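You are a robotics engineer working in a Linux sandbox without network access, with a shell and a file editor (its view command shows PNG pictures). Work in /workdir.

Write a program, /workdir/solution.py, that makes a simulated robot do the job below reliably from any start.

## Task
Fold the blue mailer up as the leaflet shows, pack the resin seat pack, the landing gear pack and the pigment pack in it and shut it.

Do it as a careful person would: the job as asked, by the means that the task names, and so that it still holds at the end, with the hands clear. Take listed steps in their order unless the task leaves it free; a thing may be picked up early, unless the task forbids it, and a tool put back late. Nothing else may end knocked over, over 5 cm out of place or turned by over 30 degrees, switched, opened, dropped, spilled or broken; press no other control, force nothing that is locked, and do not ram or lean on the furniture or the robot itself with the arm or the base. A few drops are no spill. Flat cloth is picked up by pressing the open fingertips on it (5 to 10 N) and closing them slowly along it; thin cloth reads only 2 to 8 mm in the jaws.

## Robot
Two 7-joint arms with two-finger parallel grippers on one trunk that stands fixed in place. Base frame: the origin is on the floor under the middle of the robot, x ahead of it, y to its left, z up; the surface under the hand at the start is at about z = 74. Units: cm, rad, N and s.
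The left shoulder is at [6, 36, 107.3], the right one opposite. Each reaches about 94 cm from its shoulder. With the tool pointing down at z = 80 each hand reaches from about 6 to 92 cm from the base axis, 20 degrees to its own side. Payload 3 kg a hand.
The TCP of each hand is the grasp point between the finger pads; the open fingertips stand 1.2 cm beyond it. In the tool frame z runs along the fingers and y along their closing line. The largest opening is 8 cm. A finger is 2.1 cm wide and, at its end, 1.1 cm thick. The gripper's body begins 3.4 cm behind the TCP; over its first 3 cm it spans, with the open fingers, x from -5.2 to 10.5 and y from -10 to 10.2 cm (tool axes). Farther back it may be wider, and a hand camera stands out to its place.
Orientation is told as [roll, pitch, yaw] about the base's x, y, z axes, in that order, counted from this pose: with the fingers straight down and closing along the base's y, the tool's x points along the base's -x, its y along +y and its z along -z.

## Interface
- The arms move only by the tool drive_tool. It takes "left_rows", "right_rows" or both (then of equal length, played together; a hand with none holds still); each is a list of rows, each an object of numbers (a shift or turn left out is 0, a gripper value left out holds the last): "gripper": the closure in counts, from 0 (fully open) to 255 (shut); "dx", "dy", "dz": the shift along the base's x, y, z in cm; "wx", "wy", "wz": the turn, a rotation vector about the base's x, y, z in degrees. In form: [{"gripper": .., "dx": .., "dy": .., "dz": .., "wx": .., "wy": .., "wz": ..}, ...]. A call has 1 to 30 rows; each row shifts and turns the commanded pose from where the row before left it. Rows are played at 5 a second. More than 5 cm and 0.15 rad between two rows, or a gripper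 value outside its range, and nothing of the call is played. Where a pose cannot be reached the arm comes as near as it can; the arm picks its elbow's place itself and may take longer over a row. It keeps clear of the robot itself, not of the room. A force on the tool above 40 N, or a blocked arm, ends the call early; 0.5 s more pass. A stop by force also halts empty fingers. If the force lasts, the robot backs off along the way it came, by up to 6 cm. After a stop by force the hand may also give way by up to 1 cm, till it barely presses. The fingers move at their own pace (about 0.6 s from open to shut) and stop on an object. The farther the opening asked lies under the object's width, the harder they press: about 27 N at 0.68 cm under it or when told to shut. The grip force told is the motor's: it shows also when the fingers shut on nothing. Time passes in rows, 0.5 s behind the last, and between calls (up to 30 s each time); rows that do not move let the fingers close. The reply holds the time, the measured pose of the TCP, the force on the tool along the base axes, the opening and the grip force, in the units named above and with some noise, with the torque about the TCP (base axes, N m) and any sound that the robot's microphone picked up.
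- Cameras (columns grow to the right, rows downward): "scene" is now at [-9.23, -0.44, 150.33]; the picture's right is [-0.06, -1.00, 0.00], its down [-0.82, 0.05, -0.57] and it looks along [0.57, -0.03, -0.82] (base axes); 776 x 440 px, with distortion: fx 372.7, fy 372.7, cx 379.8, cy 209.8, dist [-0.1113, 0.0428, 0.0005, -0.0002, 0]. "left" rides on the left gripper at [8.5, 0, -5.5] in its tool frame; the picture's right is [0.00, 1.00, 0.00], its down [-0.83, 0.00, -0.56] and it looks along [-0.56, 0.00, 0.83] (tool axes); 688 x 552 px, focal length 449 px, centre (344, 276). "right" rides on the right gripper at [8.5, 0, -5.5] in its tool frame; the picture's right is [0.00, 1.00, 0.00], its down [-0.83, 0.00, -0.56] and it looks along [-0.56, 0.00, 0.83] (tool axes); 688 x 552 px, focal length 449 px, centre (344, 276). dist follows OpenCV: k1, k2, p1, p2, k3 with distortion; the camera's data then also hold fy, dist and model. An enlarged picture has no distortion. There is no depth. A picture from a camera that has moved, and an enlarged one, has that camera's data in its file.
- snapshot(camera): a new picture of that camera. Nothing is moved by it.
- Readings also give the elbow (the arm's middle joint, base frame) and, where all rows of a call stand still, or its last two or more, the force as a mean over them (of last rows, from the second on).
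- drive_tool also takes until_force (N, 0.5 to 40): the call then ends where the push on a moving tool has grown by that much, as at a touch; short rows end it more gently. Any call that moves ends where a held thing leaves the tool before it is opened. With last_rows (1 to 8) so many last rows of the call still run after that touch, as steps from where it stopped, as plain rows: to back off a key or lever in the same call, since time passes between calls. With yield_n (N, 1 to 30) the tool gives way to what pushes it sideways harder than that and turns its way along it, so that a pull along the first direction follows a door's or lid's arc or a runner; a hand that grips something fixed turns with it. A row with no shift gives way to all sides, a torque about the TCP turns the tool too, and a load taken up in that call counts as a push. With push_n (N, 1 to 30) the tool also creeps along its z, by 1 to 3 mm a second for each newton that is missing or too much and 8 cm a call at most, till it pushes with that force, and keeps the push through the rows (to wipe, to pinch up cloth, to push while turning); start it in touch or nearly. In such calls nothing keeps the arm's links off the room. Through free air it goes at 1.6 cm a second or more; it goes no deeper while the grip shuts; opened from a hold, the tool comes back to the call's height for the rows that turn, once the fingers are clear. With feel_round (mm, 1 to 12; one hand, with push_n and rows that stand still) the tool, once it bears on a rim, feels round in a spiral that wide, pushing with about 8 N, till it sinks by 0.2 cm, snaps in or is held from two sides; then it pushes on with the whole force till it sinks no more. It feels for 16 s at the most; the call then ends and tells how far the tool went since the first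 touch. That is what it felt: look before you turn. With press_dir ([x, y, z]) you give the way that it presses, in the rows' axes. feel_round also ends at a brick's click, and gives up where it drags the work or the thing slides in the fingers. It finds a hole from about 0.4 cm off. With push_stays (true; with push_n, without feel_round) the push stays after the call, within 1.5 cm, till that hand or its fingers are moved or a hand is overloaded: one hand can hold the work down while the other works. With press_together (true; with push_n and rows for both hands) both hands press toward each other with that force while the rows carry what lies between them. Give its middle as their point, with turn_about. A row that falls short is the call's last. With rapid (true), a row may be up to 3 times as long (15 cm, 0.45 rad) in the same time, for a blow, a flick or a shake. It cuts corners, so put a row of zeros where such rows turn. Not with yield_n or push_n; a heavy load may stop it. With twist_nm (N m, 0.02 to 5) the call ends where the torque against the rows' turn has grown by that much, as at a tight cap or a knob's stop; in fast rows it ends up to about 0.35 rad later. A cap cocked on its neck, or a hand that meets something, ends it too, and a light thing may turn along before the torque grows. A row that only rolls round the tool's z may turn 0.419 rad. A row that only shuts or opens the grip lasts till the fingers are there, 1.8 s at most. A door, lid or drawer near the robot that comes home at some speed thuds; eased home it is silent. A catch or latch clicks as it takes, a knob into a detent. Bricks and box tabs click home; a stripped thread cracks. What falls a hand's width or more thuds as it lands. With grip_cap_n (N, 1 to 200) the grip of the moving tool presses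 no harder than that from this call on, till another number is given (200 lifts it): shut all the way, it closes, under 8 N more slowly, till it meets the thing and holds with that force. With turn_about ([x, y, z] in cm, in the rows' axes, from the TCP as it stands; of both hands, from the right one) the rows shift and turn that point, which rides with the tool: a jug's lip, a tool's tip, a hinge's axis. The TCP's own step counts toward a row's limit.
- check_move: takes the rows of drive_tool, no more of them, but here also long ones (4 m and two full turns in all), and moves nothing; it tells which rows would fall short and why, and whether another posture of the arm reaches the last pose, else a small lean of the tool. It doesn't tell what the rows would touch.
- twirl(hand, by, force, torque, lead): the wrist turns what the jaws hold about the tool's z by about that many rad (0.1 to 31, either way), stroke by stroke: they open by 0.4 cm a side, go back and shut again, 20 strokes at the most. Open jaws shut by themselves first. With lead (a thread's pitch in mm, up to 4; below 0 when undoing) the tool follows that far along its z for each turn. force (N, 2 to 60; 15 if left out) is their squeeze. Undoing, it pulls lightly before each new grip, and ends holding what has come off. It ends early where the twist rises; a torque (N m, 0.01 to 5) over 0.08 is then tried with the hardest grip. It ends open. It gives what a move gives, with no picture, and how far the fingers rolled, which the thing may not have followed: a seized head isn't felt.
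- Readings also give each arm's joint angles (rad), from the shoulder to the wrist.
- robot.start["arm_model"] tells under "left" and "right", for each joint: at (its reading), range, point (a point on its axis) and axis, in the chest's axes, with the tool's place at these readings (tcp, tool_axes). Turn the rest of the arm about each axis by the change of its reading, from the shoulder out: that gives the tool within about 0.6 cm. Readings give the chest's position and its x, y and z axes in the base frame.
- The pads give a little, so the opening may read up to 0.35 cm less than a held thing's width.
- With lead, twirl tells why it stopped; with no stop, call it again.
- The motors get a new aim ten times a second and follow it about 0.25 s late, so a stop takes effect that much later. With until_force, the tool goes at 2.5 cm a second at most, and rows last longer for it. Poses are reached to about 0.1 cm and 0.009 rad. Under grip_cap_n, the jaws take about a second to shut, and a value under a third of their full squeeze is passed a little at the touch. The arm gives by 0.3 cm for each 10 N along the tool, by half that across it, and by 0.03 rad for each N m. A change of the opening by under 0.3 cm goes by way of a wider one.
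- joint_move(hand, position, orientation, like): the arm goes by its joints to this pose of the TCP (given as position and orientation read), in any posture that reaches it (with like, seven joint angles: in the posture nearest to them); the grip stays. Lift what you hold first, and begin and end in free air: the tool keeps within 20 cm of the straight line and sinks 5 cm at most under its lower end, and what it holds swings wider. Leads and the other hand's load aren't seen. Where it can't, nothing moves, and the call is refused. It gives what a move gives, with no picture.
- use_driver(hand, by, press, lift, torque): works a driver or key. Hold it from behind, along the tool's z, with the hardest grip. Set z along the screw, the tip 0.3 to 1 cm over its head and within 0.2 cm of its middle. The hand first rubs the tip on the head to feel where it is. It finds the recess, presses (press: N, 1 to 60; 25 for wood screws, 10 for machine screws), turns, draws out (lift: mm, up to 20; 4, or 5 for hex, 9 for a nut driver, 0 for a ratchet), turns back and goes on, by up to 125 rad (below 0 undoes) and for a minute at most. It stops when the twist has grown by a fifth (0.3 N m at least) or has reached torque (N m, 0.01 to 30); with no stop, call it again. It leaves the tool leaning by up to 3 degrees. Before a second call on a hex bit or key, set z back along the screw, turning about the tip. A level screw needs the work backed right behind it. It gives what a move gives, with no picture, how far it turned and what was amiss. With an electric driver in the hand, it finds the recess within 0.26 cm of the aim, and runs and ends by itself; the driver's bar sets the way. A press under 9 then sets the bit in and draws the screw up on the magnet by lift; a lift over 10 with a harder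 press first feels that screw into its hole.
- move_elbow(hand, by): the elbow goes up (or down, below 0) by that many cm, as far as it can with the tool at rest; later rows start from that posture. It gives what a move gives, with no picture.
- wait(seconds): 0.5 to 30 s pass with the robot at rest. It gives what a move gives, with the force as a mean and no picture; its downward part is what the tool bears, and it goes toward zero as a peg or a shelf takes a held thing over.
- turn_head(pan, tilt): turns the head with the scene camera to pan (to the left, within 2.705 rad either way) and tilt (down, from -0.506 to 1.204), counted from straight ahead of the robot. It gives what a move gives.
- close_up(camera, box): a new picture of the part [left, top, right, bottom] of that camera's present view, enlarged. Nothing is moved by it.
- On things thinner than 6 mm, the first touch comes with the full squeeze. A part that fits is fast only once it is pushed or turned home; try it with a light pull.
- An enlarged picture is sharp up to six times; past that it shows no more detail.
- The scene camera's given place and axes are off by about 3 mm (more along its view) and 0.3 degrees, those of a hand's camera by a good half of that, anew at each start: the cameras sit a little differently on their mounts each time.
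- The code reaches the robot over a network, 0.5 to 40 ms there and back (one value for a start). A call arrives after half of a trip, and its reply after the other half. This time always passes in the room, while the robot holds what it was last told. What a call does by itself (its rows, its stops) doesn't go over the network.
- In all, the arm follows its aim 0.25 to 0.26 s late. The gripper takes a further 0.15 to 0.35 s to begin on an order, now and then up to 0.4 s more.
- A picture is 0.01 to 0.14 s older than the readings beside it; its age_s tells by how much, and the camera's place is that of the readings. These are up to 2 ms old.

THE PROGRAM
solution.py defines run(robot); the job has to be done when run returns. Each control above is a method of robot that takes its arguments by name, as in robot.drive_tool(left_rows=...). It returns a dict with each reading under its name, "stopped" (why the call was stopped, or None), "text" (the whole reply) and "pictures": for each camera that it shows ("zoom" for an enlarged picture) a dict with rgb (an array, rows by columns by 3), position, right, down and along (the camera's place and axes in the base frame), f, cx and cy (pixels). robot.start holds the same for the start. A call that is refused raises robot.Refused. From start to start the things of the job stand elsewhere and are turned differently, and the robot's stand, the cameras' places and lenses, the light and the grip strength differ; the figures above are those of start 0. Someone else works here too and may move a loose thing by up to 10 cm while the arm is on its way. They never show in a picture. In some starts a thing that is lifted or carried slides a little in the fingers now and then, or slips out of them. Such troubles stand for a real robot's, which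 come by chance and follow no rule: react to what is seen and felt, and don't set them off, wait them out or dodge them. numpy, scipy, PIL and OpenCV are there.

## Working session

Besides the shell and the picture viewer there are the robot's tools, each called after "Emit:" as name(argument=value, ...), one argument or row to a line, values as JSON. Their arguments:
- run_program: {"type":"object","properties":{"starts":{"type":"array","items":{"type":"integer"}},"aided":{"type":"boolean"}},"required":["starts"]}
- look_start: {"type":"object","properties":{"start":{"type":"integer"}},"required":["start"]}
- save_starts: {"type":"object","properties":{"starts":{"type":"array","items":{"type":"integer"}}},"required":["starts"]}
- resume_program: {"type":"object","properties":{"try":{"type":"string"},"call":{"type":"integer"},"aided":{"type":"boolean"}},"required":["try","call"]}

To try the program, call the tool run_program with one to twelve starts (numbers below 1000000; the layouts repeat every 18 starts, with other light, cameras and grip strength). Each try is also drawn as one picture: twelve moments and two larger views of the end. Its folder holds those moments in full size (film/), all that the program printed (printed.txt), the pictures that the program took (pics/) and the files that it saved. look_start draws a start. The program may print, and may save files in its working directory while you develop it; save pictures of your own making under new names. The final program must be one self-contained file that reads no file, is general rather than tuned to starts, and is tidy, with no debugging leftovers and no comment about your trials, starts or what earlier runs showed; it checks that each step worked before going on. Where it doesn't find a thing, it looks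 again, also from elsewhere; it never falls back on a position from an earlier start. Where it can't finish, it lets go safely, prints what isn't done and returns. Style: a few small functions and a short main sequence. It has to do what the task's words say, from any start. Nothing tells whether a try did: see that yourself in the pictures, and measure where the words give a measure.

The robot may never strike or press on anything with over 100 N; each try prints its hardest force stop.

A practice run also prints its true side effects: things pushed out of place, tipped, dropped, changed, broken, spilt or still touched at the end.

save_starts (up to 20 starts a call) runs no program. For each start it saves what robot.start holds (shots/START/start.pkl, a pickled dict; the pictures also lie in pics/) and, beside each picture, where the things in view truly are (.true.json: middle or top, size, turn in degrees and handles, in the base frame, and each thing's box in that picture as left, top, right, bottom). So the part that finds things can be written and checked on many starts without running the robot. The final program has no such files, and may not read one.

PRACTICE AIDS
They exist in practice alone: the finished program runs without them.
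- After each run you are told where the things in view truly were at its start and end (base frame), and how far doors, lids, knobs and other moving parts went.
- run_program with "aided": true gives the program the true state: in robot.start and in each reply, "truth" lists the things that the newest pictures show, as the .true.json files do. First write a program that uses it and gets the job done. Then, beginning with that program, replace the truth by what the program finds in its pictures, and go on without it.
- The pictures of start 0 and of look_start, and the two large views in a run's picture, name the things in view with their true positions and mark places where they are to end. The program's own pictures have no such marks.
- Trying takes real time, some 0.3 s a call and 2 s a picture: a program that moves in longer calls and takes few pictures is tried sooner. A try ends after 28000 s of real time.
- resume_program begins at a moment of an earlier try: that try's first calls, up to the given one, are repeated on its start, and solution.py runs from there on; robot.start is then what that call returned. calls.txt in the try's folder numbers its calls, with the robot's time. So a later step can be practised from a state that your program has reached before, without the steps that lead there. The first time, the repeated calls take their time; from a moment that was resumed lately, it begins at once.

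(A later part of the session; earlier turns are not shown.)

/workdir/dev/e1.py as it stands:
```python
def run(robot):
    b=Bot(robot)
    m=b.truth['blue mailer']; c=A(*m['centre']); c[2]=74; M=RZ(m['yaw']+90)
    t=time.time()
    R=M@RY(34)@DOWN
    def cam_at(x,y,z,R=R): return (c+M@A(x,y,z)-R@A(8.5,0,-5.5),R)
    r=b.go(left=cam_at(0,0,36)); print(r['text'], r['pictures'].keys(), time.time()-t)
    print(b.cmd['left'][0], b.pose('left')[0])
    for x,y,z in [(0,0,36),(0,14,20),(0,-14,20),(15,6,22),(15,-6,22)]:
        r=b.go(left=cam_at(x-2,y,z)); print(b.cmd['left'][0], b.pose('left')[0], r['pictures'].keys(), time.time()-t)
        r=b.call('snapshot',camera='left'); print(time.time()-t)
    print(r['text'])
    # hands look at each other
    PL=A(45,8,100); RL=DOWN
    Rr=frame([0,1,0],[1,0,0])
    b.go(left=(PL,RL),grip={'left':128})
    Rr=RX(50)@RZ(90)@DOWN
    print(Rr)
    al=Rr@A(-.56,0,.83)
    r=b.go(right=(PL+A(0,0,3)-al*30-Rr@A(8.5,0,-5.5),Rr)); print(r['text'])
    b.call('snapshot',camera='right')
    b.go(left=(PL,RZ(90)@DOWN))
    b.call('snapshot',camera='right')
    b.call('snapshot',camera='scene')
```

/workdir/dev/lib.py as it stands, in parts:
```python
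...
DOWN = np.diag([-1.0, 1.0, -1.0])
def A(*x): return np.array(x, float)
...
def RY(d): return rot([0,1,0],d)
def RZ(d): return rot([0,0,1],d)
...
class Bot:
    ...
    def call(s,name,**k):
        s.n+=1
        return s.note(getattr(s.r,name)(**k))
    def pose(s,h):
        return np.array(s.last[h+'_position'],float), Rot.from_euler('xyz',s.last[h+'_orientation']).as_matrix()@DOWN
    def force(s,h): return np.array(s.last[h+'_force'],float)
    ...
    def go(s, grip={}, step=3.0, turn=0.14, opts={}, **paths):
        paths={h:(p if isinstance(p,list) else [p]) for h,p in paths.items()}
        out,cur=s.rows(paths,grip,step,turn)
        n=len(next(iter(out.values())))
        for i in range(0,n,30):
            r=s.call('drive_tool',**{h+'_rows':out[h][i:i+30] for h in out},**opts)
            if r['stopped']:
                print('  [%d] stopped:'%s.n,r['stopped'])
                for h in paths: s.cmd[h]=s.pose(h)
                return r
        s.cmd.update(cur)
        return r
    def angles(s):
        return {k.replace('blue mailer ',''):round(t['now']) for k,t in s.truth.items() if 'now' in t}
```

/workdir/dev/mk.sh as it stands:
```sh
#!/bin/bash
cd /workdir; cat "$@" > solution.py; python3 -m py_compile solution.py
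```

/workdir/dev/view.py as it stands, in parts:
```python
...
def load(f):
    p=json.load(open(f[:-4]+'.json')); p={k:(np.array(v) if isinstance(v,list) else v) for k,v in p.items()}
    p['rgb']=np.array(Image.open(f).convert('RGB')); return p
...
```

```bash
cd /workdir; d=$(ls -d runs/* | tail -1); cat $d/log.txt
```

```text
6 table [0.0, 0.0, -0.0] [53.3, 16.5, 74.1] FL [0.2 0.2 0.6] pL [ 2.68 23.05  0.09]
8 edge [0.0, 0.0, -0.0] [53.3, 16.5, 74.1] FL [0.7 2.8 1.4] pL [ 2.65 21.88  0.05]
10 press [0.0, 0.0, -0.0] [53.3, 16.5, 74.1] FL [1.7 5.5 1.1] pL [ 2.66 21.87  0.04]
12 0 [1.3, 0.1, -0.0] [53.3, 16.5, 74.1] FL [1.6 3.4 1.1] pL [ 2.66 21.87  0.31]
14 1 [2.4, 0.6, 0.3] [53.4, 16.5, 74.1] FL [ 0.7  5.  -0.1] pL [ 2.71 21.84  0.61]
16 2 [2.4, 2.3, 2.1] [53.4, 16.5, 74.1] FL [1.7 7.3 0.4] pL [ 2.7  21.8   1.01]
18 3 [2.3, 4.0, 3.7] [53.4, 16.5, 74.1] FL [0.6 4.8 0.7] pL [ 2.7  21.76  1.36]
20 4 [2.6, 5.4, 5.1] [53.4, 16.5, 74.1] FL [0.5 4.6 0.2] pL [ 2.72 21.71  1.67]
22 5 [0.5, 0.1, 0.3] [53.4, 16.5, 74.1] FL [-0.1 -1.2 -0.5] pL [ 2.69 21.34  1.94]
24 under [0.5, 0.1, 0.3] [53.4, 16.5, 74.1] FL [0.7 0.3 0.7] pL [ 2.44 19.67  1.66]
26 20 [0.5, 0.1, 0.3] [53.4, 16.5, 74.1] FL [-0.1 -0.5 -0.5] pL [ 2.62 19.13  3.41]
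28 30 [0.5, 0.1, 0.3] [53.4, 16.5, 74.1] FL [ 0.2 -0.8  0.2] pL [ 2.51 18.56  4.95]
30 40 [0.5, 0.1, 0.3] [53.4, 16.5, 74.1] FL [ 0.3  0.4 -0.6] pL [ 2.55 17.52  6.42]
32 50 [0.5, 0.1, 0.3] [53.4, 16.5, 74.1] FL [0.9 0.3 0.9] pL [ 2.73 16.32  7.75]
34 60 [0.5, 0.1, 0.3] [53.4, 16.5, 74.1] FL [-0.6 -0.   0. ] pL [ 2.71 15.    8.63]
36 45 [0.5, 0.1, 0.3] [53.4, 16.5, 74.1] FL [-0.9 -0.3  1. ] pL [ 2.6  16.95  7.13]
38 30 [0.5, 0.1, 0.3] [53.4, 16.5, 74.1] FL [ 0.5 -0.3 -0.6] pL [ 2.65 18.51  4.97]
40 20 [0.5, 0.1, 0.3] [53.4, 16.5, 74.1] FL [-1.2  0.4 -0.3] pL [ 2.72 19.32  3.44]
42 60 [0.5, 0.1, 0.3] [53.4, 16.5, 74.1] FL [ 0.3  0.1 -0.7] pL [ 2.59 14.93  8.6 ]
44 75 [0.4, 0.1, 0.3] [53.4, 16.5, 74.1] FL [ 0.1 -0.4  0.1] pL [ 2.67 12.58  9.72]
46 90 [0.4, 0.1, 0.3] [53.4, 16.5, 74.1] FL [-0.8 -0.1  0.7] pL [ 2.56 10.02 10.09]
48 75 [0.4, 0.1, 0.3] [53.4, 16.5, 74.1] FL [ 1.1 -0.2  0.6] pL [ 2.69 12.5   9.76]
50 60 [0.4, 0.1, 0.3] [53.4, 16.5, 74.1] FL [-0.3 -0.4  0.2] pL [ 2.59 14.89  8.74]
52 45 [0.4, 0.1, 0.3] [53.4, 16.5, 74.1] FL [ 0.3 -0.2 -0.7] pL [ 2.66 16.98  7.1 ]
54 30 [0.4, 0.1, 0.3] [53.4, 16.5, 74.1] FL [ 0.2  0.1 -0.2] pL [ 2.57 18.56  5.06]
56 wait [0.4, 0.1, 0.3] [53.4, 16.5, 74.1] FL [-0.  -0.3  0.5] pL [ 2.57 18.56  5.06]
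58 wait [0.4, 0.1, 0.3] [53.4, 16.5, 74.1] FL [0.3 0.1 0.3] pL [ 2.57 18.56  5.06]
60 60 [0.4, 0.1, 0.3] [53.5, 16.5, 74.1] FL [0.3 0.3 0.2] pL [ 2.67 14.85  8.65]
62 90 [0.4, 0.1, 0.3] [53.5, 16.5, 74.1] FL [-0.8 -0.  -0.1] pL [ 2.65  9.9  10.09]
64 105 [0.4, 0.1, 0.3] [53.5, 16.5, 74.1] FL [-0.7 -0.2 -0.6] pL [2.58 7.45 9.83]
66 120 [0.4, 0.1, 0.3] [53.5, 16.5, 74.1] FL [ 1.2  0.8 -0.5] pL [2.74 4.87 8.86]
68 135 [0.4, 0.1, 0.3] [53.5, 16.5, 74.1] FL [-6.6 10.1 20.2] pL [2.85 3.07 7.89]
70 120 [0.4, 0.1, 0.3] [53.5, 16.5, 74.1] FL [-0.5 -0.7 -0.7] pL [2.67 4.76 8.83]
72 105 [0.4, 0.1, 0.3] [53.5, 16.5, 74.1] FL [-0.2  0.2 -1. ] pL [2.65 7.36 9.79]
74 90 [0.4, 0.1, 0.3] [53.5, 16.5, 74.1] FL [0.4 0.1 0.9] pL [ 2.63  9.89 10.13]
76 75 [0.4, 0.1, 0.3] [53.5, 16.5, 74.1] FL [-0.6 -0.   0.1] pL [ 2.66 12.49  9.75]
78 60 [0.4, 0.1, 0.3] [53.5, 16.5, 74.1] FL [ 0.6  0.2 -0.3] pL [ 2.65 14.79  8.64]
80 45 [0.4, 0.1, 0.3] [53.5, 16.5, 74.1] FL [-0.3 -0.1  0. ] pL [ 2.69 16.85  7.  ]
82 wait [0.4, 0.1, 0.3] [53.5, 16.5, 74.1] FL [-0.5 -1.4  0.1] pL [ 2.69 16.85  7.  ]
84 wait [0.4, 0.1, 0.3] [53.5, 16.5, 74.1] FL [-0.9  0.1 -0.3] pL [ 2.69 16.85  7.  ]
```

```bash
cd /workdir; cat > dev/e5.py <<'EOF'
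def run(robot):
    b=Bot(robot); f=open('log.txt','w')
    def locate():
        m=b.truth['blue mailer']; c=A(*m['centre']); c[2]=74; return c,RZ(m['yaw']+90)
    c,M=locate()
    def W(x,y,z,R): return (c+M@A(x,y,z),M@R)
    TIP=A(-.9,0,1.2)
    def show(tag):
        r=b.call('snapshot',camera='right'); m=b.truth['blue mailer']
        print(b.n,tag,b.truth['blue mailer front wall']['now'],m['centre'],m['yaw'],m['tilt'],'FL',(M.T@b.force('left')).round(1),'FR',(M.T@b.force('right')).round(1),'pL',M.T@(b.pose('left')[0]-c+b.pose('left')[1]@TIP),file=f,flush=True)
    RR=RZ(-90)@DOWN
    b.go(left=W(-8,25,15,DOWN),right=W(0,-7,20,RR),grip={'left':255,'right':30})
    RR=RZ(-180)@DOWN
    b.go(right=W(27.5,0,10,RR)); b.go(right=W(27.5,0,2.2,RR))
    b.go(right=W(27.5,0,.5,RR),step=.2,opts=dict(until_force=3))
    p,R=b.cmd['right']
    b.go(right=(p+M@A(-6.5,0,0),R),step=0.5,opts=dict(push_n=1.5,press_dir=[0,0,-1])); b.cmd['right']=b.pose('right')
    b.go(right=W(21,0,6,RR)); show('pushed')
    c,M=locate()
    RR=RY(15)@RZ(-180)@DOWN
    b.go(right=W(0.5,-2.5,6,RR));b.go(right=W(0.5,-2.5,2.5,RR))
    r=b.go(right=W(0.5,-2.5,0.5,RR),step=0.3,opts=dict(until_force=10))
    r=b.call('drive_tool',right_rows=[{}]*3,push_n=28,press_dir=[0,0,-1],push_stays=True)
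    RL=RY(-45)@DOWN
    def T(x,z,R=RL): return W(*(A(x,7,z)-R@TIP),R)
    b.go(left=T(-14,8)); b.go(left=T(-12,-.8)); b.go(left=T(-10.2,-.8),step=.3); show('under')
    def arc(th,r=4.8):
        t=np.radians(th); return T(-5.15-r*np.cos(t)-.15*np.sin(t),.15+r*np.sin(t)-.15*np.cos(t))
    last=-8
    for th in (0,10,20,30,45,60,45,30,20,45,60,75,90,75,60,45,30):
        b.go(left=[arc(a) for a in np.linspace(last,th,5)[1:]]+[arc(th)]*4,step=.6); show(th); last=th
    for k in range(2):
        b.call('wait',seconds=10); show('wait')
    for th in (60,90,105,120,105,90,75,60,45):
        b.go(left=[arc(a) for a in np.linspace(last,th,5)[1:]]+[arc(th)]*4,step=.6); show(th); last=th
    for k in range(2):
        b.call('wait',seconds=10); show('wait')
EOF
dev/mk.sh dev/lib.py dev/e5.py
```

```text
(no output)
```

Emit:
run_program(
  starts=[13],
  aided=true,
)

```text
start 13: the program ran to its end; ended at 128 s after 75 calls; force stops 0; side effects: build bench is still touched; picture: runs/012_start13/film.png
truly, at the start (base frame, cm): blue mailer middle [53.3, 16.5, 74.1], turned -83.0 degrees; resin seat pack middle [51.8, -32.4, 75.2], turned 169.0 degrees; blue mailer inside top [53.7, 16.5, 74.3], turned -83.0 degrees; landing gear pack middle [52.7, -25.3, 75.2], turned 172.0 degrees; pigment pack middle [53.7, -18.2, 75.2], turned 175.0 degrees; spares tray middle [52.7, -25.3, 74.4], turned 172.0 degrees; blue mailer left outer wall middle [51.7, 29.1, 74.1], turned to -0.0 degrees (shut 90.0, open 0.0); blue mailer front wall middle [45.4, 15.4, 74.1], turned to 0.0 degrees (shut 90.0, open 0.0); blue mailer left front ear middle [44.0, 27.1, 74.1], turned to -0.0 degrees (shut 90.0, open 0.0); blue mailer left wall top middle [51.3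, 32.3, 74.1], turned to -0.0 degrees (shut 90.0, open 0.0); blue mailer left back ear middle [59.7, 29.1, 74.1], turned to 0.0 degrees (shut 90.0, open 0.0); blue mailer back wall middle [61.3, 17.5, 74.1], turned to -0.0 degrees (shut 90.0, open 0.0); blue mailer left inner wall middle [50.9, 35.5, 74.1], turned to -0.0 degrees (shut 90.0, open 0.0); blue mailer right inner wall middle [55.8, -2.5, 74.1], turned to -0.0 degrees (shut 90.0, open 0.0); blue mailer right front ear middle [47.0, 3.8, 74.1], turned to -0.0 degrees (shut 90.0, open 0.0); blue mailer right outer wall middle [55.0, 3.8, 74.1], turned to -0.0 degrees (shut 90.0, open 0.0)
truly, at the end (base frame, cm): blue mailer middle [53.3, 16.5, 74.1], turned -83.0 degrees; resin seat pack middle [51.8, -32.4, 75.2], turned 169.0 degrees; blue mailer inside top [53.7, 16.5, 74.3], turned -83.0 degrees; landing gear pack middle [52.7, -25.3, 75.2], turned 172.0 degrees; pigment pack middle [53.7, -18.2, 75.2], turned 175.0 degrees; blue mailer right front ear middle [47.0, 3.8, 74.1], turned to -0.0 degrees (shut 90.0, open 0.0); blue mailer front wall middle [45.4, 15.4, 74.1], turned to 0.0 degrees (shut 90.0, open 0.0); blue mailer left front ear middle [44.0, 27.1, 74.1], turned to -0.0 degrees (shut 90.0, open 0.0); blue mailer left wall top middle [51.3, 32.3, 74.1], turned to -0.0 degrees (shut 90.0, open 0.0); blue mailer left outer wall middle [51.7, 29.1, 74.1], turned to -0.0 degrees (shut 90.0, open 0.0); blue mailer left inner wall middle [50.9, 35.5, 74.1], turned to -0.0 degrees (shut 90.0, open 0.0); blue mailer right outer wall middle [55.0, 3.8, 74.1], turned to -0.0 degrees (shut 90.0, open 0.0); blue mailer right wall top middle [55.4, 0.6, 74.1], turned to -0.0 degrees (shut 90.0,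 open 0.0); blue mailer right inner wall middle [55.8, -2.5, 74.1], turned to -0.0 degrees (shut 90.0, open 0.0); blue mailer left back ear middle [59.7, 29.1, 74.1], turned to 0.0 degrees (shut 90.0, open 0.0); blue mailer right back ear middle [62.7, 5.9, 74.1], turned to 0.0 degrees (shut 90.0, open 0.0)
truly, parts that move: blue mailer left outer wall turns from 90 (shut) to 0 (open) degrees: -0 at the start, -0 to -0 on the way, -0 at the end; blue mailer front wall turns from 90 (shut) to 0 (open) degrees: 0 at the start, 0 to 0 on the way, 0 at the end; blue mailer left front ear turns from 90 (shut) to 0 (open) degrees: -0 at the start, -0 to -0 on the way, -0 at the end; blue mailer left wall top turns from 90 (shut) to 0 (open) degrees: -0 at the start, -0 to -0 on the way, -0 at the end; blue mailer left back ear turns from 90 (shut) to 0 (open) degrees: 0 at the start, 0 to 0 on the way, 0 at the end; blue mailer back wall turns from 90 (shut) to 0 (open) degrees: -0 at the start, -0 to -0 on the way, -0 at the end; blue mailer left inner wall turns from 90 (shut) to 0 (open) degrees: -0 at the start, -0 to -0 on the way, -0 at the end; blue mailer right inner wall turns from 90 (shut) to 0 (open) degrees: -0 at the start, -0 to -0 on the way, -0 at the end
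  [10] stopped: stopped in row 6 (right hand): the force on the tool changed by as much as was asked; the commanded pose now lies on the row's line, as far along as the tool got
```

```bash
cd /workdir; d=$(ls -d runs/* | tail -1); cat $d/log.txt
```

```text
7 pushed 0.0 [53.3, 16.5, 74.1] -83.0 0 FL [ 0.5 -1.6 -0.5] FR [ 0.7 -0.1  0.7] pL [-6.91 24.74 13.81]
15 under 0.0 [53.3, 16.5, 74.1] -83.0 0 FL [-0.2 -0.6  0.1] FR [-10.3  -5.4  26.8] pL [-8.47 15.7  10.7 ]
17 0 0.0 [53.3, 16.5, 74.1] -83.0 0 FL [-0.8  0.1 -0.7] FR [-10.5  -3.5  27.4] pL [-8.31 15.79 11.5 ]
19 10 0.0 [53.3, 16.5, 74.1] -83.0 0 FL [-0.6 -0.4 -0.1] FR [-10.9  -4.   26.5] pL [-8.19 15.76 12.27]
21 20 0.0 [53.3, 16.5, 74.1] -83.0 0 FL [ 1.  -0.2  0. ] FR [-10.   -4.2  26.6] pL [-7.97 15.91 13.1 ]
23 30 0.0 [53.3, 16.5, 74.1] -83.0 0 FL [ 0.2  0.4 -0.7] FR [-10.6  -2.9  27.2] pL [-7.68 15.79 13.85]
25 45 0.0 [53.3, 16.5, 74.1] -83.0 0 FL [ 0.9 -0.7  0.1] FR [-10.2  -4.2  27.3] pL [-6.96 15.72 14.84]
27 60 0.0 [53.3, 16.5, 74.1] -83.0 0 FL [ 0.3 -0.  -0.6] FR [-9.8 -4.4 27.3] pL [-5.95 15.87 15.63]
29 45 0.0 [53.3, 16.5, 74.1] -83.0 0 FL [-0.8  0.1  0.3] FR [-9.7 -5.5 27.4] pL [-6.96 15.81 14.86]
31 30 0.0 [53.3, 16.5, 74.1] -83.0 0 FL [ 1.   0.6 -0.3] FR [-9.9 -3.8 27.7] pL [-7.81 15.83 13.86]
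33 20 0.0 [53.3, 16.5, 74.1] -83.0 0 FL [0.1 0.2 0.2] FR [-9.9 -4.7 28.1] pL [-8.06 15.81 13.14]
35 45 0.0 [53.3, 16.5, 74.1] -83.0 0 FL [-0.3  0.4 -0.3] FR [-9.8 -4.2 27.7] pL [-7.02 15.93 14.9 ]
37 60 0.0 [53.3, 16.5, 74.1] -83.0 0 FL [ 0.   0.  -0.3] FR [-10.6  -4.3  27.8] pL [-6.06 15.8  15.68]
39 75 0.0 [53.3, 16.5, 74.1] -83.0 0 FL [ 0.1 -0.   0.2] FR [-9.7 -3.7 27.4] pL [-4.88 15.77 16.27]
41 90 0.0 [53.3, 16.5, 74.1] -83.0 0 FL [ 0.2  0.2 -0.4] FR [-10.1  -4.   26.4] pL [-3.56 15.79 16.36]
43 75 0.0 [53.3, 16.5, 74.1] -83.0 0 FL [ 0.1  0.1 -0.6] FR [-9.2 -3.8 27.6] pL [-4.85 15.83 16.18]
45 60 0.0 [53.3, 16.5, 74.1] -83.0 0 FL [-0.5 -0.1 -0.2] FR [-10.3  -4.4  27.5] pL [-6.02 15.78 15.76]
47 45 0.0 [53.3, 16.5, 74.1] -83.0 0 FL [-0.2  0.8  0.2] FR [-9.  -4.5 27. ] pL [-6.95 15.78 14.94]
49 30 0.0 [53.3, 16.5, 74.1] -83.0 0 FL [ 0.1 -1.2  0.5] FR [-8.9 -4.2 26.6] pL [-7.71 15.84 13.87]
51 wait 0.0 [53.3, 16.5, 74.1] -83.0 0 FL [ 0.  -0.7 -1.2] FR [-9.2 -4.3 26. ] pL [-7.71 15.83 13.87]
53 wait 0.0 [53.3, 16.5, 74.1] -83.0 0 FL [-0.3  0.2  0.4] FR [-9.  -3.1 26. ] pL [-7.71 15.83 13.87]
55 60 0.0 [53.3, 16.5, 74.1] -83.0 0 FL [0.3 0.1 0.1] FR [-8.5 -4.7 27. ] pL [-5.97 15.77 15.68]
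57 90 0.0 [53.3, 16.5, 74.1] -83.0 0 FL [-1.   0.3  0.3] FR [-8.  -4.7 27.1] pL [-3.57 15.86 16.45]
59 105 0.0 [53.3, 16.5, 74.1] -83.0 0 FL [-0.6 -0.3 -0.4] FR [-8.  -4.7 26.9] pL [-2.47 15.71 16.28]
61 120 0.0 [53.3, 16.5, 74.1] -83.0 0 FL [-0.  -0.2 -0.1] FR [-9.4 -4.9 25.7] pL [-1.16 15.68 15.79]
63 105 0.0 [53.3, 16.5, 74.1] -83.0 0 FL [-0.2 -0.2 -0.7] FR [-9.1 -4.5 25.9] pL [-2.35 15.77 16.21]
65 90 0.0 [53.3, 16.5, 74.1] -83.0 0 FL [0.2 0.5 0.4] FR [-8.6 -4.6 26.3] pL [-3.66 15.74 16.5 ]
67 75 0.0 [53.3, 16.5, 74.1] -83.0 0 FL [ 1.   0.3 -0.2] FR [-9.2 -4.1 25.6] pL [-4.77 15.69 16.21]
69 60 0.0 [53.3, 16.5, 74.1] -83.0 0 FL [ 0.2  0.9 -0.1] FR [-8.7 -4.1 26. ] pL [-5.93 15.75 15.65]
71 45 0.0 [53.3, 16.5, 74.1] -83.0 0 FL [-0.1  0.1  0.6] FR [-8.  -3.4 26.1] pL [-6.89 15.81 14.89]
73 wait 0.0 [53.3, 16.5, 74.1] -83.0 0 FL [-0.4  0.1  0.4] FR [-7.8 -3.2 26.8] pL [-6.89 15.81 14.89]
75 wait 0.0 [53.3, 16.5, 74.1] -83.0 0 FL [ 0.   0.2 -0.7] FR [-7.1 -3.6 26.6] pL [-6.89 15.8  14.89]
```

```bash
cd /workdir
cat > dev/kin.py <<'EOF'
import numpy as np, pickle
from scipy.spatial.transform import Rotation as Rot
_S=pickle.load(open('/workdir/shots/0/start.pkl','rb'))
def skew(a): return np.array([[0,-a[2],a[1]],[a[2],0,-a[0]],[-a[1],a[0],0]])
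class Arm:
    def __init__(s,hand,start=_S):
        m=start['arm_model'][hand]; o=np.array(start['chest position'])
        s.at=np.array(m['at']); s.lo,s.hi=np.array(m['range']).T
        s.pt=np.array(m['point'])+o; ax=np.array(m['axis']); s.ax=ax/np.linalg.norm(ax,axis=1)[:,None]
        s.tcp=np.array(m['tcp'])+o; s.R=np.array(m['tool_axes']).T
        s.K=[skew(a) for a in s.ax]; s.K2=[k@k for k in s.K]; s.hand=hand
    def fk(s,q):
        R=np.eye(3); t=np.zeros(3); P=[];Z=[];T=[]
        for i in range(7):
            P.append(R@s.pt[i]+t); Z.append(R@s.ax[i]); d=q[i]-s.at[i]
            r=np.eye(3)+np.sin(d)*s.K[i]+(1-np.cos(d))*s.K2[i]
            t=R@(s.pt[i]-r@s.pt[i])+t; R=R@r; T.append((R,t))
        return R@s.tcp+t,R@s.R,np.array(P),np.array(Z)
    def ik(s,p,R,q,iters=60,center=0.15):
        q=np.array(q,float); mid=(s.lo+s.hi)/2; half=(s.hi-s.lo)/2
        for it in range(iters):
            p0,R0,P,Z=s.fk(q)
            e=np.r_[(p-p0)/20,Rot.from_matrix(R@R0.T).as_rotvec()]
            J=np.vstack([np.cross(Z,p0-P).T/20,Z.T])
            n=np.linalg.norm(e); e=e*min(1,.4/max(n,1e-9))
            Ji=J.T@np.linalg.inv(J@J.T+1e-3*np.eye(6))
            u=(q-mid)/half
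            dq=Ji@e+(np.eye(7)-Ji@J)@(-center*u**5*(it<iters-8))
            q=np.clip(q+dq,s.lo,s.hi)
        p0,R0,_,_=s.fk(q)
        return q,np.linalg.norm(p-p0)+20*np.linalg.norm(Rot.from_matrix(R@R0.T).as_rotvec())
    def margin(s,q): return np.minimum(q-s.lo,s.hi-q)
    def best(s,p,R,n=6):
        rng=np.random.default_rng(0); out=[]
        for k in range(n):
            q,e=s.ik(p,R,s.at+(k>0)*rng.normal(0,1,7)*[.5,.3,.6,.2,1,.5,1.5])
            out.append((e if e>.3 else -s.margin(q).min(),q))
        return min(out,key=lambda x:x[0])
EOF
python3 - <<'EOF'
import sys; sys.path[:0]=['dev']
from kin import *; from lib import *
L=Arm('left');Rr=Arm('right')
print(L.fk([0.183, 0.403, 0.105, 1.658, 0.182, 1.63, 0.372])[0],'57.36, 16.95, 100.66')
print(Rr.fk([0.812, -0.438, -0.454, 2.58, 0.897, 0.822, -1.801])[0],'44.91, -12.21, 109.21')
c=A(53.3,16.5,74);M=RZ(7)
print(Rr.best(c+M@A(27.5,0,1.2),M@RZ(-180)@DOWN))
print(L.best(c+M@A(-12,7,0),M@RY(-45)@DOWN))
print(L.best(c+M@A(-16,7,0),M@RY(-45)@DOWN))
print(Rr.best(c+M@A(-16,0,0),M@RY(-45)@DOWN))
EOF
```

```text
[ 57.36  16.98 100.63] 57.36, 16.95, 100.66
[ 44.91 -12.22 109.18] 44.91, -12.21, 109.21
(np.float64(46.925895415926405), array([ 0.65,  1.47, -0.23,  0.55,  0.34,  1.31,  2.08]))
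(np.float64(9.760310117501257), array([-1.66,  1.73,  0.69,  2.86,  2.86,  1.51,  1.41]))
(np.float64(0.7327531488884569), array([-1.14,  1.32,  0.93,  2.91, -2.86,  1.53,  2.08]))
(np.float64(-0.5236991603621248), array([-1.03, -1.2 ,  2.3 ,  2.14,  0.51, -0.03,  1.08]))
```

View /workdir/runs/012_start13/film.png

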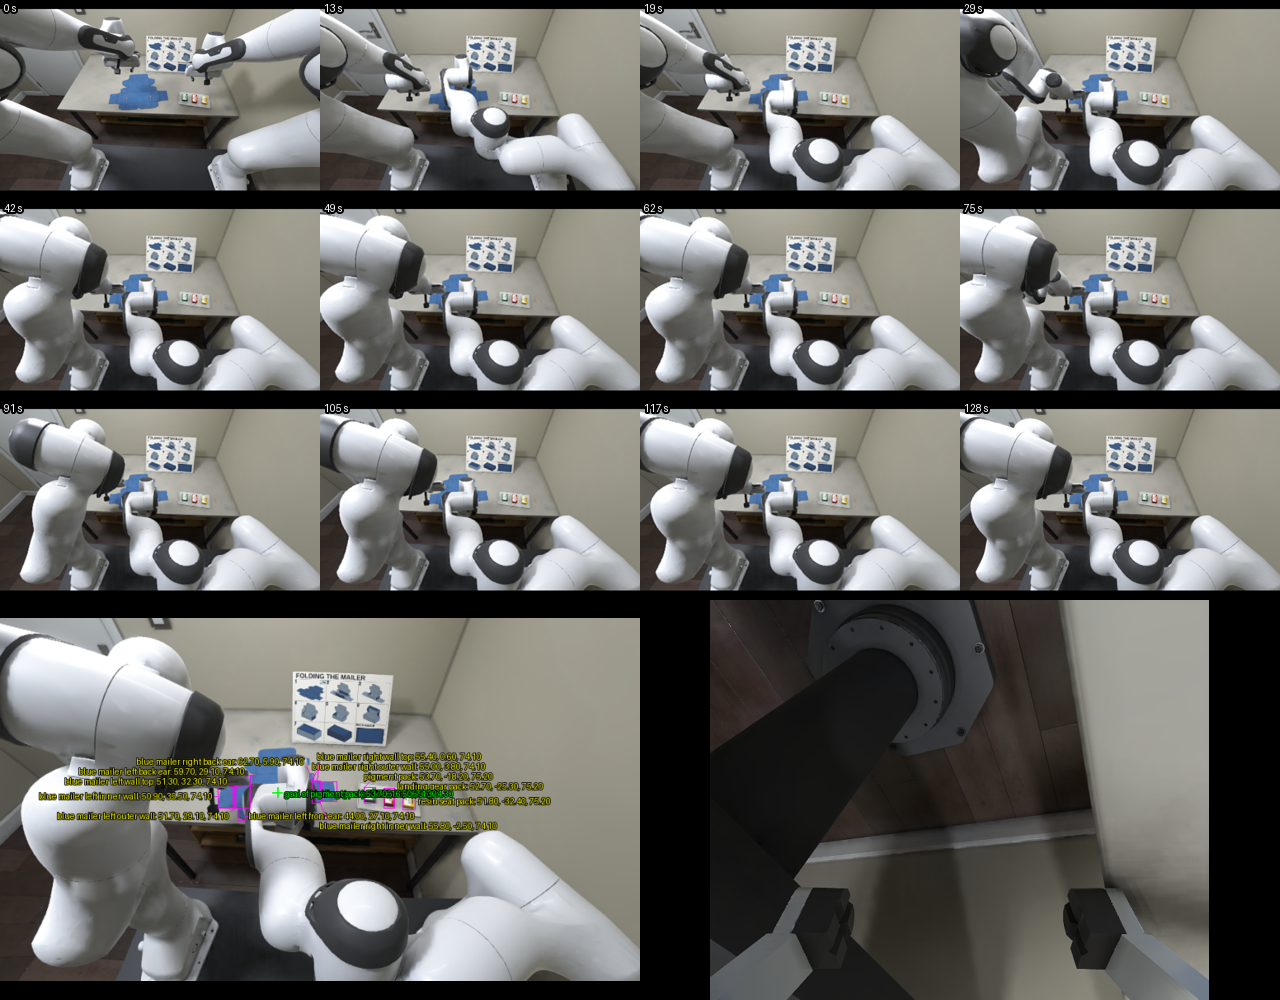

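```bash
cd /workdir; python3 - <<'EOF'
s=open('dev/lib.py').read()
s=s.replace("""        s.cmd.update(cur)
        return r""","""        s.cmd.update(cur)
        for h in paths:
            p,R=s.pose(h); e=np.linalg.norm(p-cur[h][0]); a=np.linalg.norm(Rot.from_matrix(R@cur[h][1].T).as_rotvec())
            if 'push_n' in opts: s.cmd[h]=(p,cur[h][1])
            elif e>1.5 or a>.1: raise RuntimeError('call %d %s short by %.1f cm %.2f rad %s'%(s.n,h,e,a,s.last[h+'_joint angles']))
        return r""")
open('dev/lib.py','w').write(s)
s=open('dev/e5.py').read()
a=s.index("    RR=RZ(-90)@DOWN"); e=s.index("    def arc(")
s=s[:a]+"""    RR=DOWN
    b.go(left=W(27.5,0,10,RR),right=W(-12,-22,20,DOWN),grip={'left':30,'right':255}); b.go(left=W(27.5,0,2.2,RR))
    b.go(left=W(27.5,0,.5,RR),step=.2,opts=dict(until_force=3))
    p,R=b.cmd['left']
    b.go(left=(p+M@A(-6.5,0,0),R),step=0.5,opts=dict(push_n=1.5,press_dir=[0,0,-1]))
    b.go(left=W(21,0,6,RR)); show('pushed')
    c,M=locate()
    RR=RY(25)@DOWN
    b.go(left=W(2,3.5,6,RR));b.go(left=W(2,3.5,2.5,RR))
    r=b.go(left=W(2,3.5,0.5,RR),step=0.3,opts=dict(until_force=10))
    r=b.call('drive_tool',left_rows=[{}]*3,push_n=28,press_dir=[0,0,-1],push_stays=True)
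    RL=RY(-45)@DOWN
    def T(x,z,R=RL): return W(*(A(x,-8,z)-R@TIP),R)
    b.go(right=T(-14,8)); b.go(right=T(-12,-.8)); b.go(right=T(-10.2,-.8),step=.3); show('under')
"""+s[e:].replace('left=','right=')
s=s.replace("camera='right'","camera='left'").replace("b.pose('left')[0]-c+b.pose('left')[1]@TIP","b.pose('right')[0]-c+b.pose('right')[1]@TIP")
open('dev/e5.py','w').write(s)
EOF
dev/mk.sh dev/lib.py dev/e5.py
```

```text
(no output)
```

Emit:
run_program(
  starts=[13],
  aided=true,
)

```text
start 13: the program ran to its end; ended at 123 s after 74 calls; force stops 0; side effects: mailer is still touched; picture: runs/013_start13/film.png
truly, at the start (base frame, cm): blue mailer middle [53.3, 16.5, 74.1], turned -83.0 degrees; resin seat pack middle [51.8, -32.4, 75.2], turned 169.0 degrees; blue mailer inside top [53.7, 16.5, 74.3], turned -83.0 degrees; landing gear pack middle [52.7, -25.3, 75.2], turned 172.0 degrees; pigment pack middle [53.7, -18.2, 75.2], turned 175.0 degrees; spares tray middle [52.7, -25.3, 74.4], turned 172.0 degrees; blue mailer left outer wall middle [51.7, 29.1, 74.1], turned to -0.0 degrees (shut 90.0, open 0.0); blue mailer front wall middle [45.4, 15.4, 74.1], turned to 0.0 degrees (shut 90.0, open 0.0); blue mailer left front ear middle [44.0, 27.1, 74.1], turned to -0.0 degrees (shut 90.0, open 0.0); blue mailer left wall top middle [51.3, 32.3, 74.1], turned to -0.0 degrees (shut 90.0, open 0.0); blue mailer left back ear middle [59.7, 29.1, 74.1], turned to 0.0 degrees (shut 90.0, open 0.0); blue mailer back wall middle [61.3, 17.5, 74.1], turned to -0.0 degrees (shut 90.0, open 0.0); blue mailer left inner wall middle [50.9, 35.5, 74.1], turned to -0.0 degrees (shut 90.0, open 0.0); blue mailer right inner wall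 middle [55.8, -2.5, 74.1], turned to -0.0 degrees (shut 90.0, open 0.0); blue mailer right front ear middle [47.0, 3.8, 74.1], turned to -0.0 degrees (shut 90.0, open 0.0); blue mailer right outer wall middle [55.0, 3.8, 74.1], turned to -0.0 degrees (shut 90.0, open 0.0)
truly, at the end (base frame, cm): blue mailer middle [47.6, 15.7, 74.1], turned -82.0 degrees; resin seat pack middle [51.8, -32.4, 75.2], turned 169.0 degrees; blue mailer inside top [48.0, 15.8, 74.3], turned -82.0 degrees; landing gear pack middle [52.7, -25.3, 75.2], turned 172.0 degrees; pigment pack middle [53.7, -18.2, 75.2], turned 175.0 degrees; blue mailer right front ear middle [42.6, 3.2, 76.5], turned to 0.0 degrees (shut 90.0, open 0.0); blue mailer back wall middle [55.6, 16.8, 74.1], turned to 0.0 degrees (shut 90.0, open 0.0); blue mailer front wall middle [41.0, 14.8, 76.6], turned to 57.2 degrees (shut 90.0, open 0.0); blue mailer left outer wall middle [45.9, 28.4, 74.2], turned to 0.1 degrees (shut 90.0, open 0.0); blue mailer left back ear middle [53.8, 28.4, 74.2], turned to 0.1 degrees (shut 90.0, open 0.0); blue mailer left front ear middle [39.4, 26.5, 76.5], turned to 0.0 degrees (shut 90.0, open 0.0); blue mailer right outer wall middle [49.3, 3.1, 74.2], turned to 0.0 degrees (shut 90.0, open 0.0); blue mailer left wall top middle [45.4, 31.6, 74.2], turned to -0.0 degrees (shut 90.0, open 0.0); blue mailer right wall top middle [49.8, -0.1, 74.2], turned to -0.0 degrees (shut 90.0, open 0.0); blue mailer lid middle [63.4, 17.9, 74.2], turned to -0.0 degrees (shut 90.0, open 0.0); blue mailer left inner wall middle [45.0, 34.7, 74.2], turned to -0.0 degrees (shut 90.0, open 0.0)
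truly, parts that move: blue mailer left outer wall turns from 90 (shut) to 0 (open) degrees: -0 at the start, -0 to 0.1 on the way, 0.1 at the end; blue mailer front wall turns from 90 (shut) to 0 (open) degrees: 0 at the start, 0 to 109.3 on the way, 57.2 at the end; blue mailer left front ear turns from 90 (shut) to 0 (open) degrees: -0 at the start, -0 to -0 on the way, 0 at the end; blue mailer left wall top turns from 90 (shut) to 0 (open) degrees: -0 at the start, -0 to -0 on the way, -0 at the end; blue mailer left back ear turns from 90 (shut) to 0 (open) degrees: 0 at the start, 0 to 0.1 on the way, 0.1 at the end; blue mailer back wall turns from 90 (shut) to 0 (open) degrees: -0 at the start, -0 to 0.1 on the way, 0 at the end; blue mailer left inner wall turns from 90 (shut) to 0 (open) degrees: -0 at the start, -0 to -0 on the way, -0 at the end; blue mailer right inner wall turns from 90 (shut) to 0 (open) degrees: -0 at the start, -0 to -0 on the way, -0 at the end
  [3] stopped: stopped in row 8 (left hand): the force on the tool changed by as much as was asked; the commanded pose now lies on the row's line, as far along as the tool got
  [9] stopped: stopped in row 5 (left hand): the force on the tool changed by as much as was asked; the commanded pose now lies on the row's line, as far along as the tool got
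```

```bash
cd /workdir; d=$(ls -d runs/* | tail -1); cat $d/log.txt
```

```text
6 pushed 0.0 [47.0, 15.9, 74.2] -83.0 0 FL [-0.4  0.5 -1. ] FR [ 0.8 -1.  -0.2] pL [-11.13 -22.04  18.7 ]
14 under 0.0 [47.2, 15.8, 74.1] -83.0 0 FL [-9.3  4.2 27.2] FR [-0.4  0.  -0.9] pL [-10.23  -8.06  -0.89]
16 0 6.4 [47.3, 15.8, 74.1] -83.0 0 FL [-5.3  4.2 27.8] FR [-0.7 -0.  -1.2] pL [-9.99 -7.99 -0.13]
18 10 12.1 [47.4, 15.8, 74.1] -82.0 0 FL [-4.9  3.4 27.4] FR [-1.6 -0.6 -3.3] pL [-10.11  -8.08   0.73]
20 20 19.8 [47.4, 15.7, 74.2] -82.0 0 FL [-4.4  2.8 26.8] FR [-3.  -2.5 -3.4] pL [-9.84 -8.04  1.5 ]
22 30 28.8 [47.4, 15.7, 74.2] -82.0 0 FL [-4.5  2.7 27.2] FR [-3.7 -1.9 -4. ] pL [-9.51 -7.98  2.38]
24 45 40.3 [47.5, 15.7, 74.1] -82.0 0 FL [-3.6  2.2 27.4] FR [-3.2  1.  -3.3] pL [-8.81 -8.    3.33]
26 60 52.7 [47.5, 15.7, 74.1] -82.0 0 FL [-3.9  0.3 27. ] FR [-3.8 -0.2 -3. ] pL [-7.92 -8.06  4.14]
28 45 40.3 [47.5, 15.7, 74.1] -82.0 0 FL [-4.4  0.9 27. ] FR [-0.9 -0.3 -1.3] pL [-8.73 -7.97  3.28]
30 30 28.0 [47.5, 15.7, 74.1] -82.0 0 FL [-2.9  1.1 26.7] FR [-0.4 -0.1 -0.5] pL [-9.56 -7.98  2.36]
32 20 24.8 [47.5, 15.7, 74.1] -82.0 0 FL [-2.9  0.7 27.1] FR [ 0.   0.4 -0.3] pL [-9.9  -8.02  1.64]
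34 45 40.1 [47.5, 15.7, 74.1] -82.0 0 FL [-3.1  1.1 27.5] FR [-1.1 -2.3 -1.7] pL [-8.84 -7.94  3.36]
36 60 52.2 [47.5, 15.7, 74.1] -82.0 0 FL [-2.7  0.5 26.2] FR [-3.2 -0.8 -3.1] pL [-7.97 -7.85  4.17]
38 75 66.0 [47.6, 15.7, 74.1] -82.0 0 FL [-1.4  0.7 26.8] FR [-4.9 -1.3 -0.7] pL [-6.83 -7.93  4.78]
40 90 80.1 [47.6, 15.7, 74.1] -82.0 0 FL [-3.   0.7 28.1] FR [-3.5  0.  -0.6] pL [-5.58 -7.95  4.94]
42 75 67.4 [47.6, 15.7, 74.1] -82.0 0 FL [-2.4  0.9 27.7] FR [-1.6  0.1 -0.9] pL [-6.66 -8.    4.66]
44 60 53.5 [47.6, 15.7, 74.1] -82.0 0 FL [-1.5  0.7 28.4] FR [-1.2 -0.2 -0.3] pL [-7.79 -8.01  4.13]
46 45 40.9 [47.6, 15.7, 74.1] -82.0 0 FL [-1.7  1.1 28.9] FR [-0.3 -0.5  0.3] pL [-8.77 -8.13  3.45]
48 30 40.2 [47.6, 15.7, 74.1] -82.0 0 FL [-2.9 -0.1 28.4] FR [ 1.1 -0.1 -0.7] pL [-9.48 -8.02  2.44]
50 wait 40.2 [47.6, 15.7, 74.1] -82.0 0 FL [-1.5  1.6 28.8] FR [-0.1  0.   0.5] pL [-9.48 -8.02  2.44]
52 wait 40.2 [47.6, 15.7, 74.1] -82.0 0 FL [-1.6  1.1 28.2] FR [-0.2  0.   0. ] pL [-9.48 -8.02  2.44]
54 60 53.5 [47.6, 15.7, 74.1] -82.0 0 FL [-1.5  1.2 28.3] FR [-0.8 -0.4 -1.3] pL [-7.79 -8.02  4.15]
56 90 81.9 [47.6, 15.7, 74.1] -82.0 0 FL [-1.  -0.2 27.2] FR [-3.3  0.7  0. ] pL [-5.43 -8.    4.93]
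58 105 96.2 [47.6, 15.7, 74.1] -82.0 0 FL [-1.5  0.8 28.1] FR [-3.5  0.   0. ] pL [-4.18 -8.    4.91]
60 120 109.3 [47.6, 15.7, 74.1] -82.0 0 FL [ 0.1  0.9 28.2] FR [-2.6  1.3  1.8] pL [-3.16 -8.02  4.57]
62 105 96.8 [47.6, 15.7, 74.1] -82.0 0 FL [-1.2  1.  28.2] FR [-1.9 -0.6  0.6] pL [-4.14 -8.19  4.88]
64 90 81.6 [47.6, 15.7, 74.1] -82.0 0 FL [-1.8  1.3 27.6] FR [-2.3  0.2  0.1] pL [-5.46 -8.12  4.99]
66 75 67.2 [47.6, 15.7, 74.1] -82.0 0 FL [-0.9  1.1 28.8] FR [-0.8  0.1  0.3] pL [-6.7  -8.01  4.71]
68 60 57.2 [47.6, 15.7, 74.1] -82.0 0 FL [-0.9  1.1 27.8] FR [ 0.3 -0.3 -0.7] pL [-7.74 -8.08  4.15]
70 45 57.2 [47.6, 15.7, 74.1] -82.0 0 FL [-1.   1.2 28.5] FR [-0.1  0.   0.2] pL [-8.75 -8.01  3.31]
72 wait 57.2 [47.6, 15.7, 74.1] -82.0 0 FL [-0.9  0.5 27.2] FR [-1.4  0.3 -0.7] pL [-8.75 -8.01  3.31]
74 wait 57.2 [47.6, 15.7, 74.1] -82.0 0 FL [-0.4  1.8 27.7] FR [-0.5 -0.6 -0.4] pL [-8.75 -8.01  3.31]
```

```bash
cd /workdir
cat > dev/e7.py <<'EOF'
def run(robot):
    b=Bot(robot); f=open('log.txt','w')
    c,M=A(47.6,15.7,74),RZ(8)
    def W(x,y,z,R): return (c+M@A(x,y,z),M@R)
    TIP=A(-.9,0,1.2)
    def show(tag):
        r=b.call('snapshot',camera='left'); m=b.truth['blue mailer']
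        print(b.n,tag,b.truth['blue mailer front wall']['now'],m['centre'],m['yaw'],m['tilt'],'FL',(M.T@b.force('left')).round(1),'FR',(M.T@b.force('right')).round(1),'pL',M.T@(b.pose('right')[0]-c+b.pose('right')[1]@TIP),file=f,flush=True)
    RR=RY(25)@DOWN
    b.go(left=W(2,3.5,3,RR));b.go(left=W(4.6,5,2.5,RR))
    r=b.go(left=W(4.6,5,0.5,RR),step=0.3,opts=dict(until_force=10))
    r=b.call('drive_tool',left_rows=[{}]*3,push_n=20,press_dir=[0,0,-1],push_stays=True)
    def arc(th,r=4.5):
        t=np.radians(th); R=RY(np.interp(th,[100,170],[-45,-5]))@DOWN
        return W(*(A(-5.15-r*np.cos(t)-.15*np.sin(t),-8,.15+r*np.sin(t)-.15*np.cos(t))-R@TIP),R)
    last=60
    for th in (120,140,70,140,155,70,155,165,175,150,120,100,70,175,182,70):
        b.go(right=[arc(a) for a in np.linspace(last,th,int(abs(th-last)/8)+2)[1:]]+[arc(th)]*4,step=.8); show(th); last=th
    for k in range(2):
        b.call('wait',seconds=30); show('wait')
EOF
dev/mk.sh dev/lib.py dev/e7.py
```

```text
(no output)
```

Emit:
resume_program(
  try="013_start13",
  call=68,
  aided=true,
)

```text
start 13: the program crashed; ended at 127 s after 21 calls; force stops 0; side effects: mailer is still touched; mailer front is still touched; mailer right front ear is still touched; picture: runs/014_start13/film.png
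truly, at the start (base frame, cm): blue mailer middle [53.3, 16.5, 74.1], turned -83.0 degrees; resin seat pack middle [51.8, -32.4, 75.2], turned 169.0 degrees; blue mailer inside top [53.7, 16.5, 74.3], turned -83.0 degrees; landing gear pack middle [52.7, -25.3, 75.2], turned 172.0 degrees; pigment pack middle [53.7, -18.2, 75.2], turned 175.0 degrees; spares tray middle [52.7, -25.3, 74.4], turned 172.0 degrees; blue mailer left outer wall middle [51.7, 29.1, 74.1], turned to -0.0 degrees (shut 90.0, open 0.0); blue mailer front wall middle [45.4, 15.4, 74.1], turned to 0.0 degrees (shut 90.0, open 0.0); blue mailer left front ear middle [44.0, 27.1, 74.1], turned to -0.0 degrees (shut 90.0, open 0.0); blue mailer left wall top middle [51.3, 32.3, 74.1], turned to -0.0 degrees (shut 90.0, open 0.0); blue mailer left back ear middle [59.7, 29.1, 74.1], turned to 0.0 degrees (shut 90.0, open 0.0); blue mailer back wall middle [61.3, 17.5, 74.1], turned to -0.0 degrees (shut 90.0, open 0.0); blue mailer left inner wall middle [50.9, 35.5, 74.1], turned to -0.0 degrees (shut 90.0, open 0.0); blue mailer right inner wall middle [55.8, -2.5, 74.1], turned to -0.0 degrees (shut 90.0, open 0.0); blue mailer right front ear middle [47.0, 3.8, 74.1], turned to -0.0 degrees (shut 90.0, open 0.0); blue mailer right outer wall middle [55.0, 3.8, 74.1], turned to -0.0 degrees (shut 90.0, open 0.0)
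truly, at the end (base frame, cm): blue mailer middle [49.2, 16.8, 74.1], turned -82.0 degrees; resin seat pack middle [51.8, -32.4, 75.2], turned 169.0 degrees; blue mailer inside top [49.6, 16.8, 74.3], turned -82.0 degrees; landing gear pack middle [52.7, -25.3, 75.2], turned 172.0 degrees; pigment pack middle [53.7, -18.2, 75.2], turned 175.0 degrees; blue mailer right front ear middle [47.5, 4.7, 76.2], turned to -11.5 degrees (shut 90.0, open 0.0); blue mailer right outer wall middle [51.0, 4.1, 74.2], turned to 0.0 degrees (shut 90.0, open 0.0); blue mailer back wall middle [57.2, 17.9, 74.1], turned to 0.0 degrees (shut 90.0, open 0.0); blue mailer front wall middle [46.3, 16.4, 76.0], turned to 140.7 degrees (shut 90.0, open 0.0); blue mailer right wall top middle [51.4, 0.9, 74.2], turned to -0.0 degrees (shut 90.0, open 0.0); blue mailer left outer wall middle [47.5, 29.4, 74.1], turned to 0.0 degrees (shut 90.0, open 0.0); blue mailer left back ear middle [55.5, 29.5, 74.2], turned to 0.1 degrees (shut 90.0, open 0.0); blue mailer left front ear middle [44.3, 27.9, 76.3], turned to -12.1 degrees (shut 90.0, open 0.0); blue mailer right inner wall middle [51.8, -2.2, 74.2], turned to -0.0 degrees (shut 90.0, open 0.0); blue mailer left wall top middle [47.0, 32.6, 74.2], turned to 0.0 degrees (shut 90.0, open 0.0); blue mailer lid middle [65.0, 18.9, 74.2], turned to -0.0 degrees (shut 90.0, open 0.0)
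truly, parts that move: blue mailer left outer wall turns from 90 (shut) to 0 (open) degrees: -0 at the start, -0 to 0.1 on the way, 0 at the end; blue mailer front wall turns from 90 (shut) to 0 (open) degrees: 0 at the start, 0 to 140.7 on the way, 140.7 at the end; blue mailer left front ear turns from 90 (shut) to 0 (open) degrees: -0 at the start, -12.1 to -0 on the way, -12.1 at the end; blue mailer left wall top turns from 90 (shut) to 0 (open) degrees: -0 at the start, -0 to -0 on the way, 0 at the end; blue mailer left back ear turns from 90 (shut) to 0 (open) degrees: 0 at the start, 0 to 0.1 on the way, 0.1 at the end; blue mailer back wall turns from 90 (shut) to 0 (open) degrees: -0 at the start, -0 to 0.1 on the way, 0 at the end; blue mailer left inner wall turns from 90 (shut) to 0 (open) degrees: -0 at the start, -0 to -0 on the way, -0 at the end; blue mailer right inner wall turns from 90 (shut) to 0 (open) degrees: -0 at the start, -0 to -0 on the way, -0 at the end
  [3] stopped: stopped in row 3 (left hand): the force on the tool changed by as much as was asked; the commanded pose now lies on the row's line, as far along as the tool got
Traceback (most recent call last):
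  File "solution.py", line 77, in run
    b.go(right=[arc(a) for a in np.linspace(last,th,int(abs(th-last)/8)+2)[1:]]+[arc(th)]*4,step=.8); show(th); last=th
    ~~~~^^^^^^^^^^^^^^^^^^^^^^^^^^^^^^^^^^^^^^^^^^^^^^^^^^^^^^^^^^^^^^^^^^^^^^^^^^^^^^^^^^^^^^^^^^^^
  File "solution.py", line 56, in go
    elif e>1.5 or a>.1: raise RuntimeError('call %d %s short by %.1f cm %.2f rad %s'%(s.n,h,e,a,s.last[h+'_joint angles']))
                        ^^^^^^^^^^^^^^^^^^^^^^^^^^^^^^^^^^^^^^^^^^^^^^^^^^^^^^^^^^^^^^^^^^^^^^^^^^^^^^^^^^^^^^^^^^^^^^^^^^^
RuntimeError: call 21 right short by 1.6 cm 0.10 rad [0.949, 0.618, -0.126, 2.114, -0.192, 0.272, 0.892]
```

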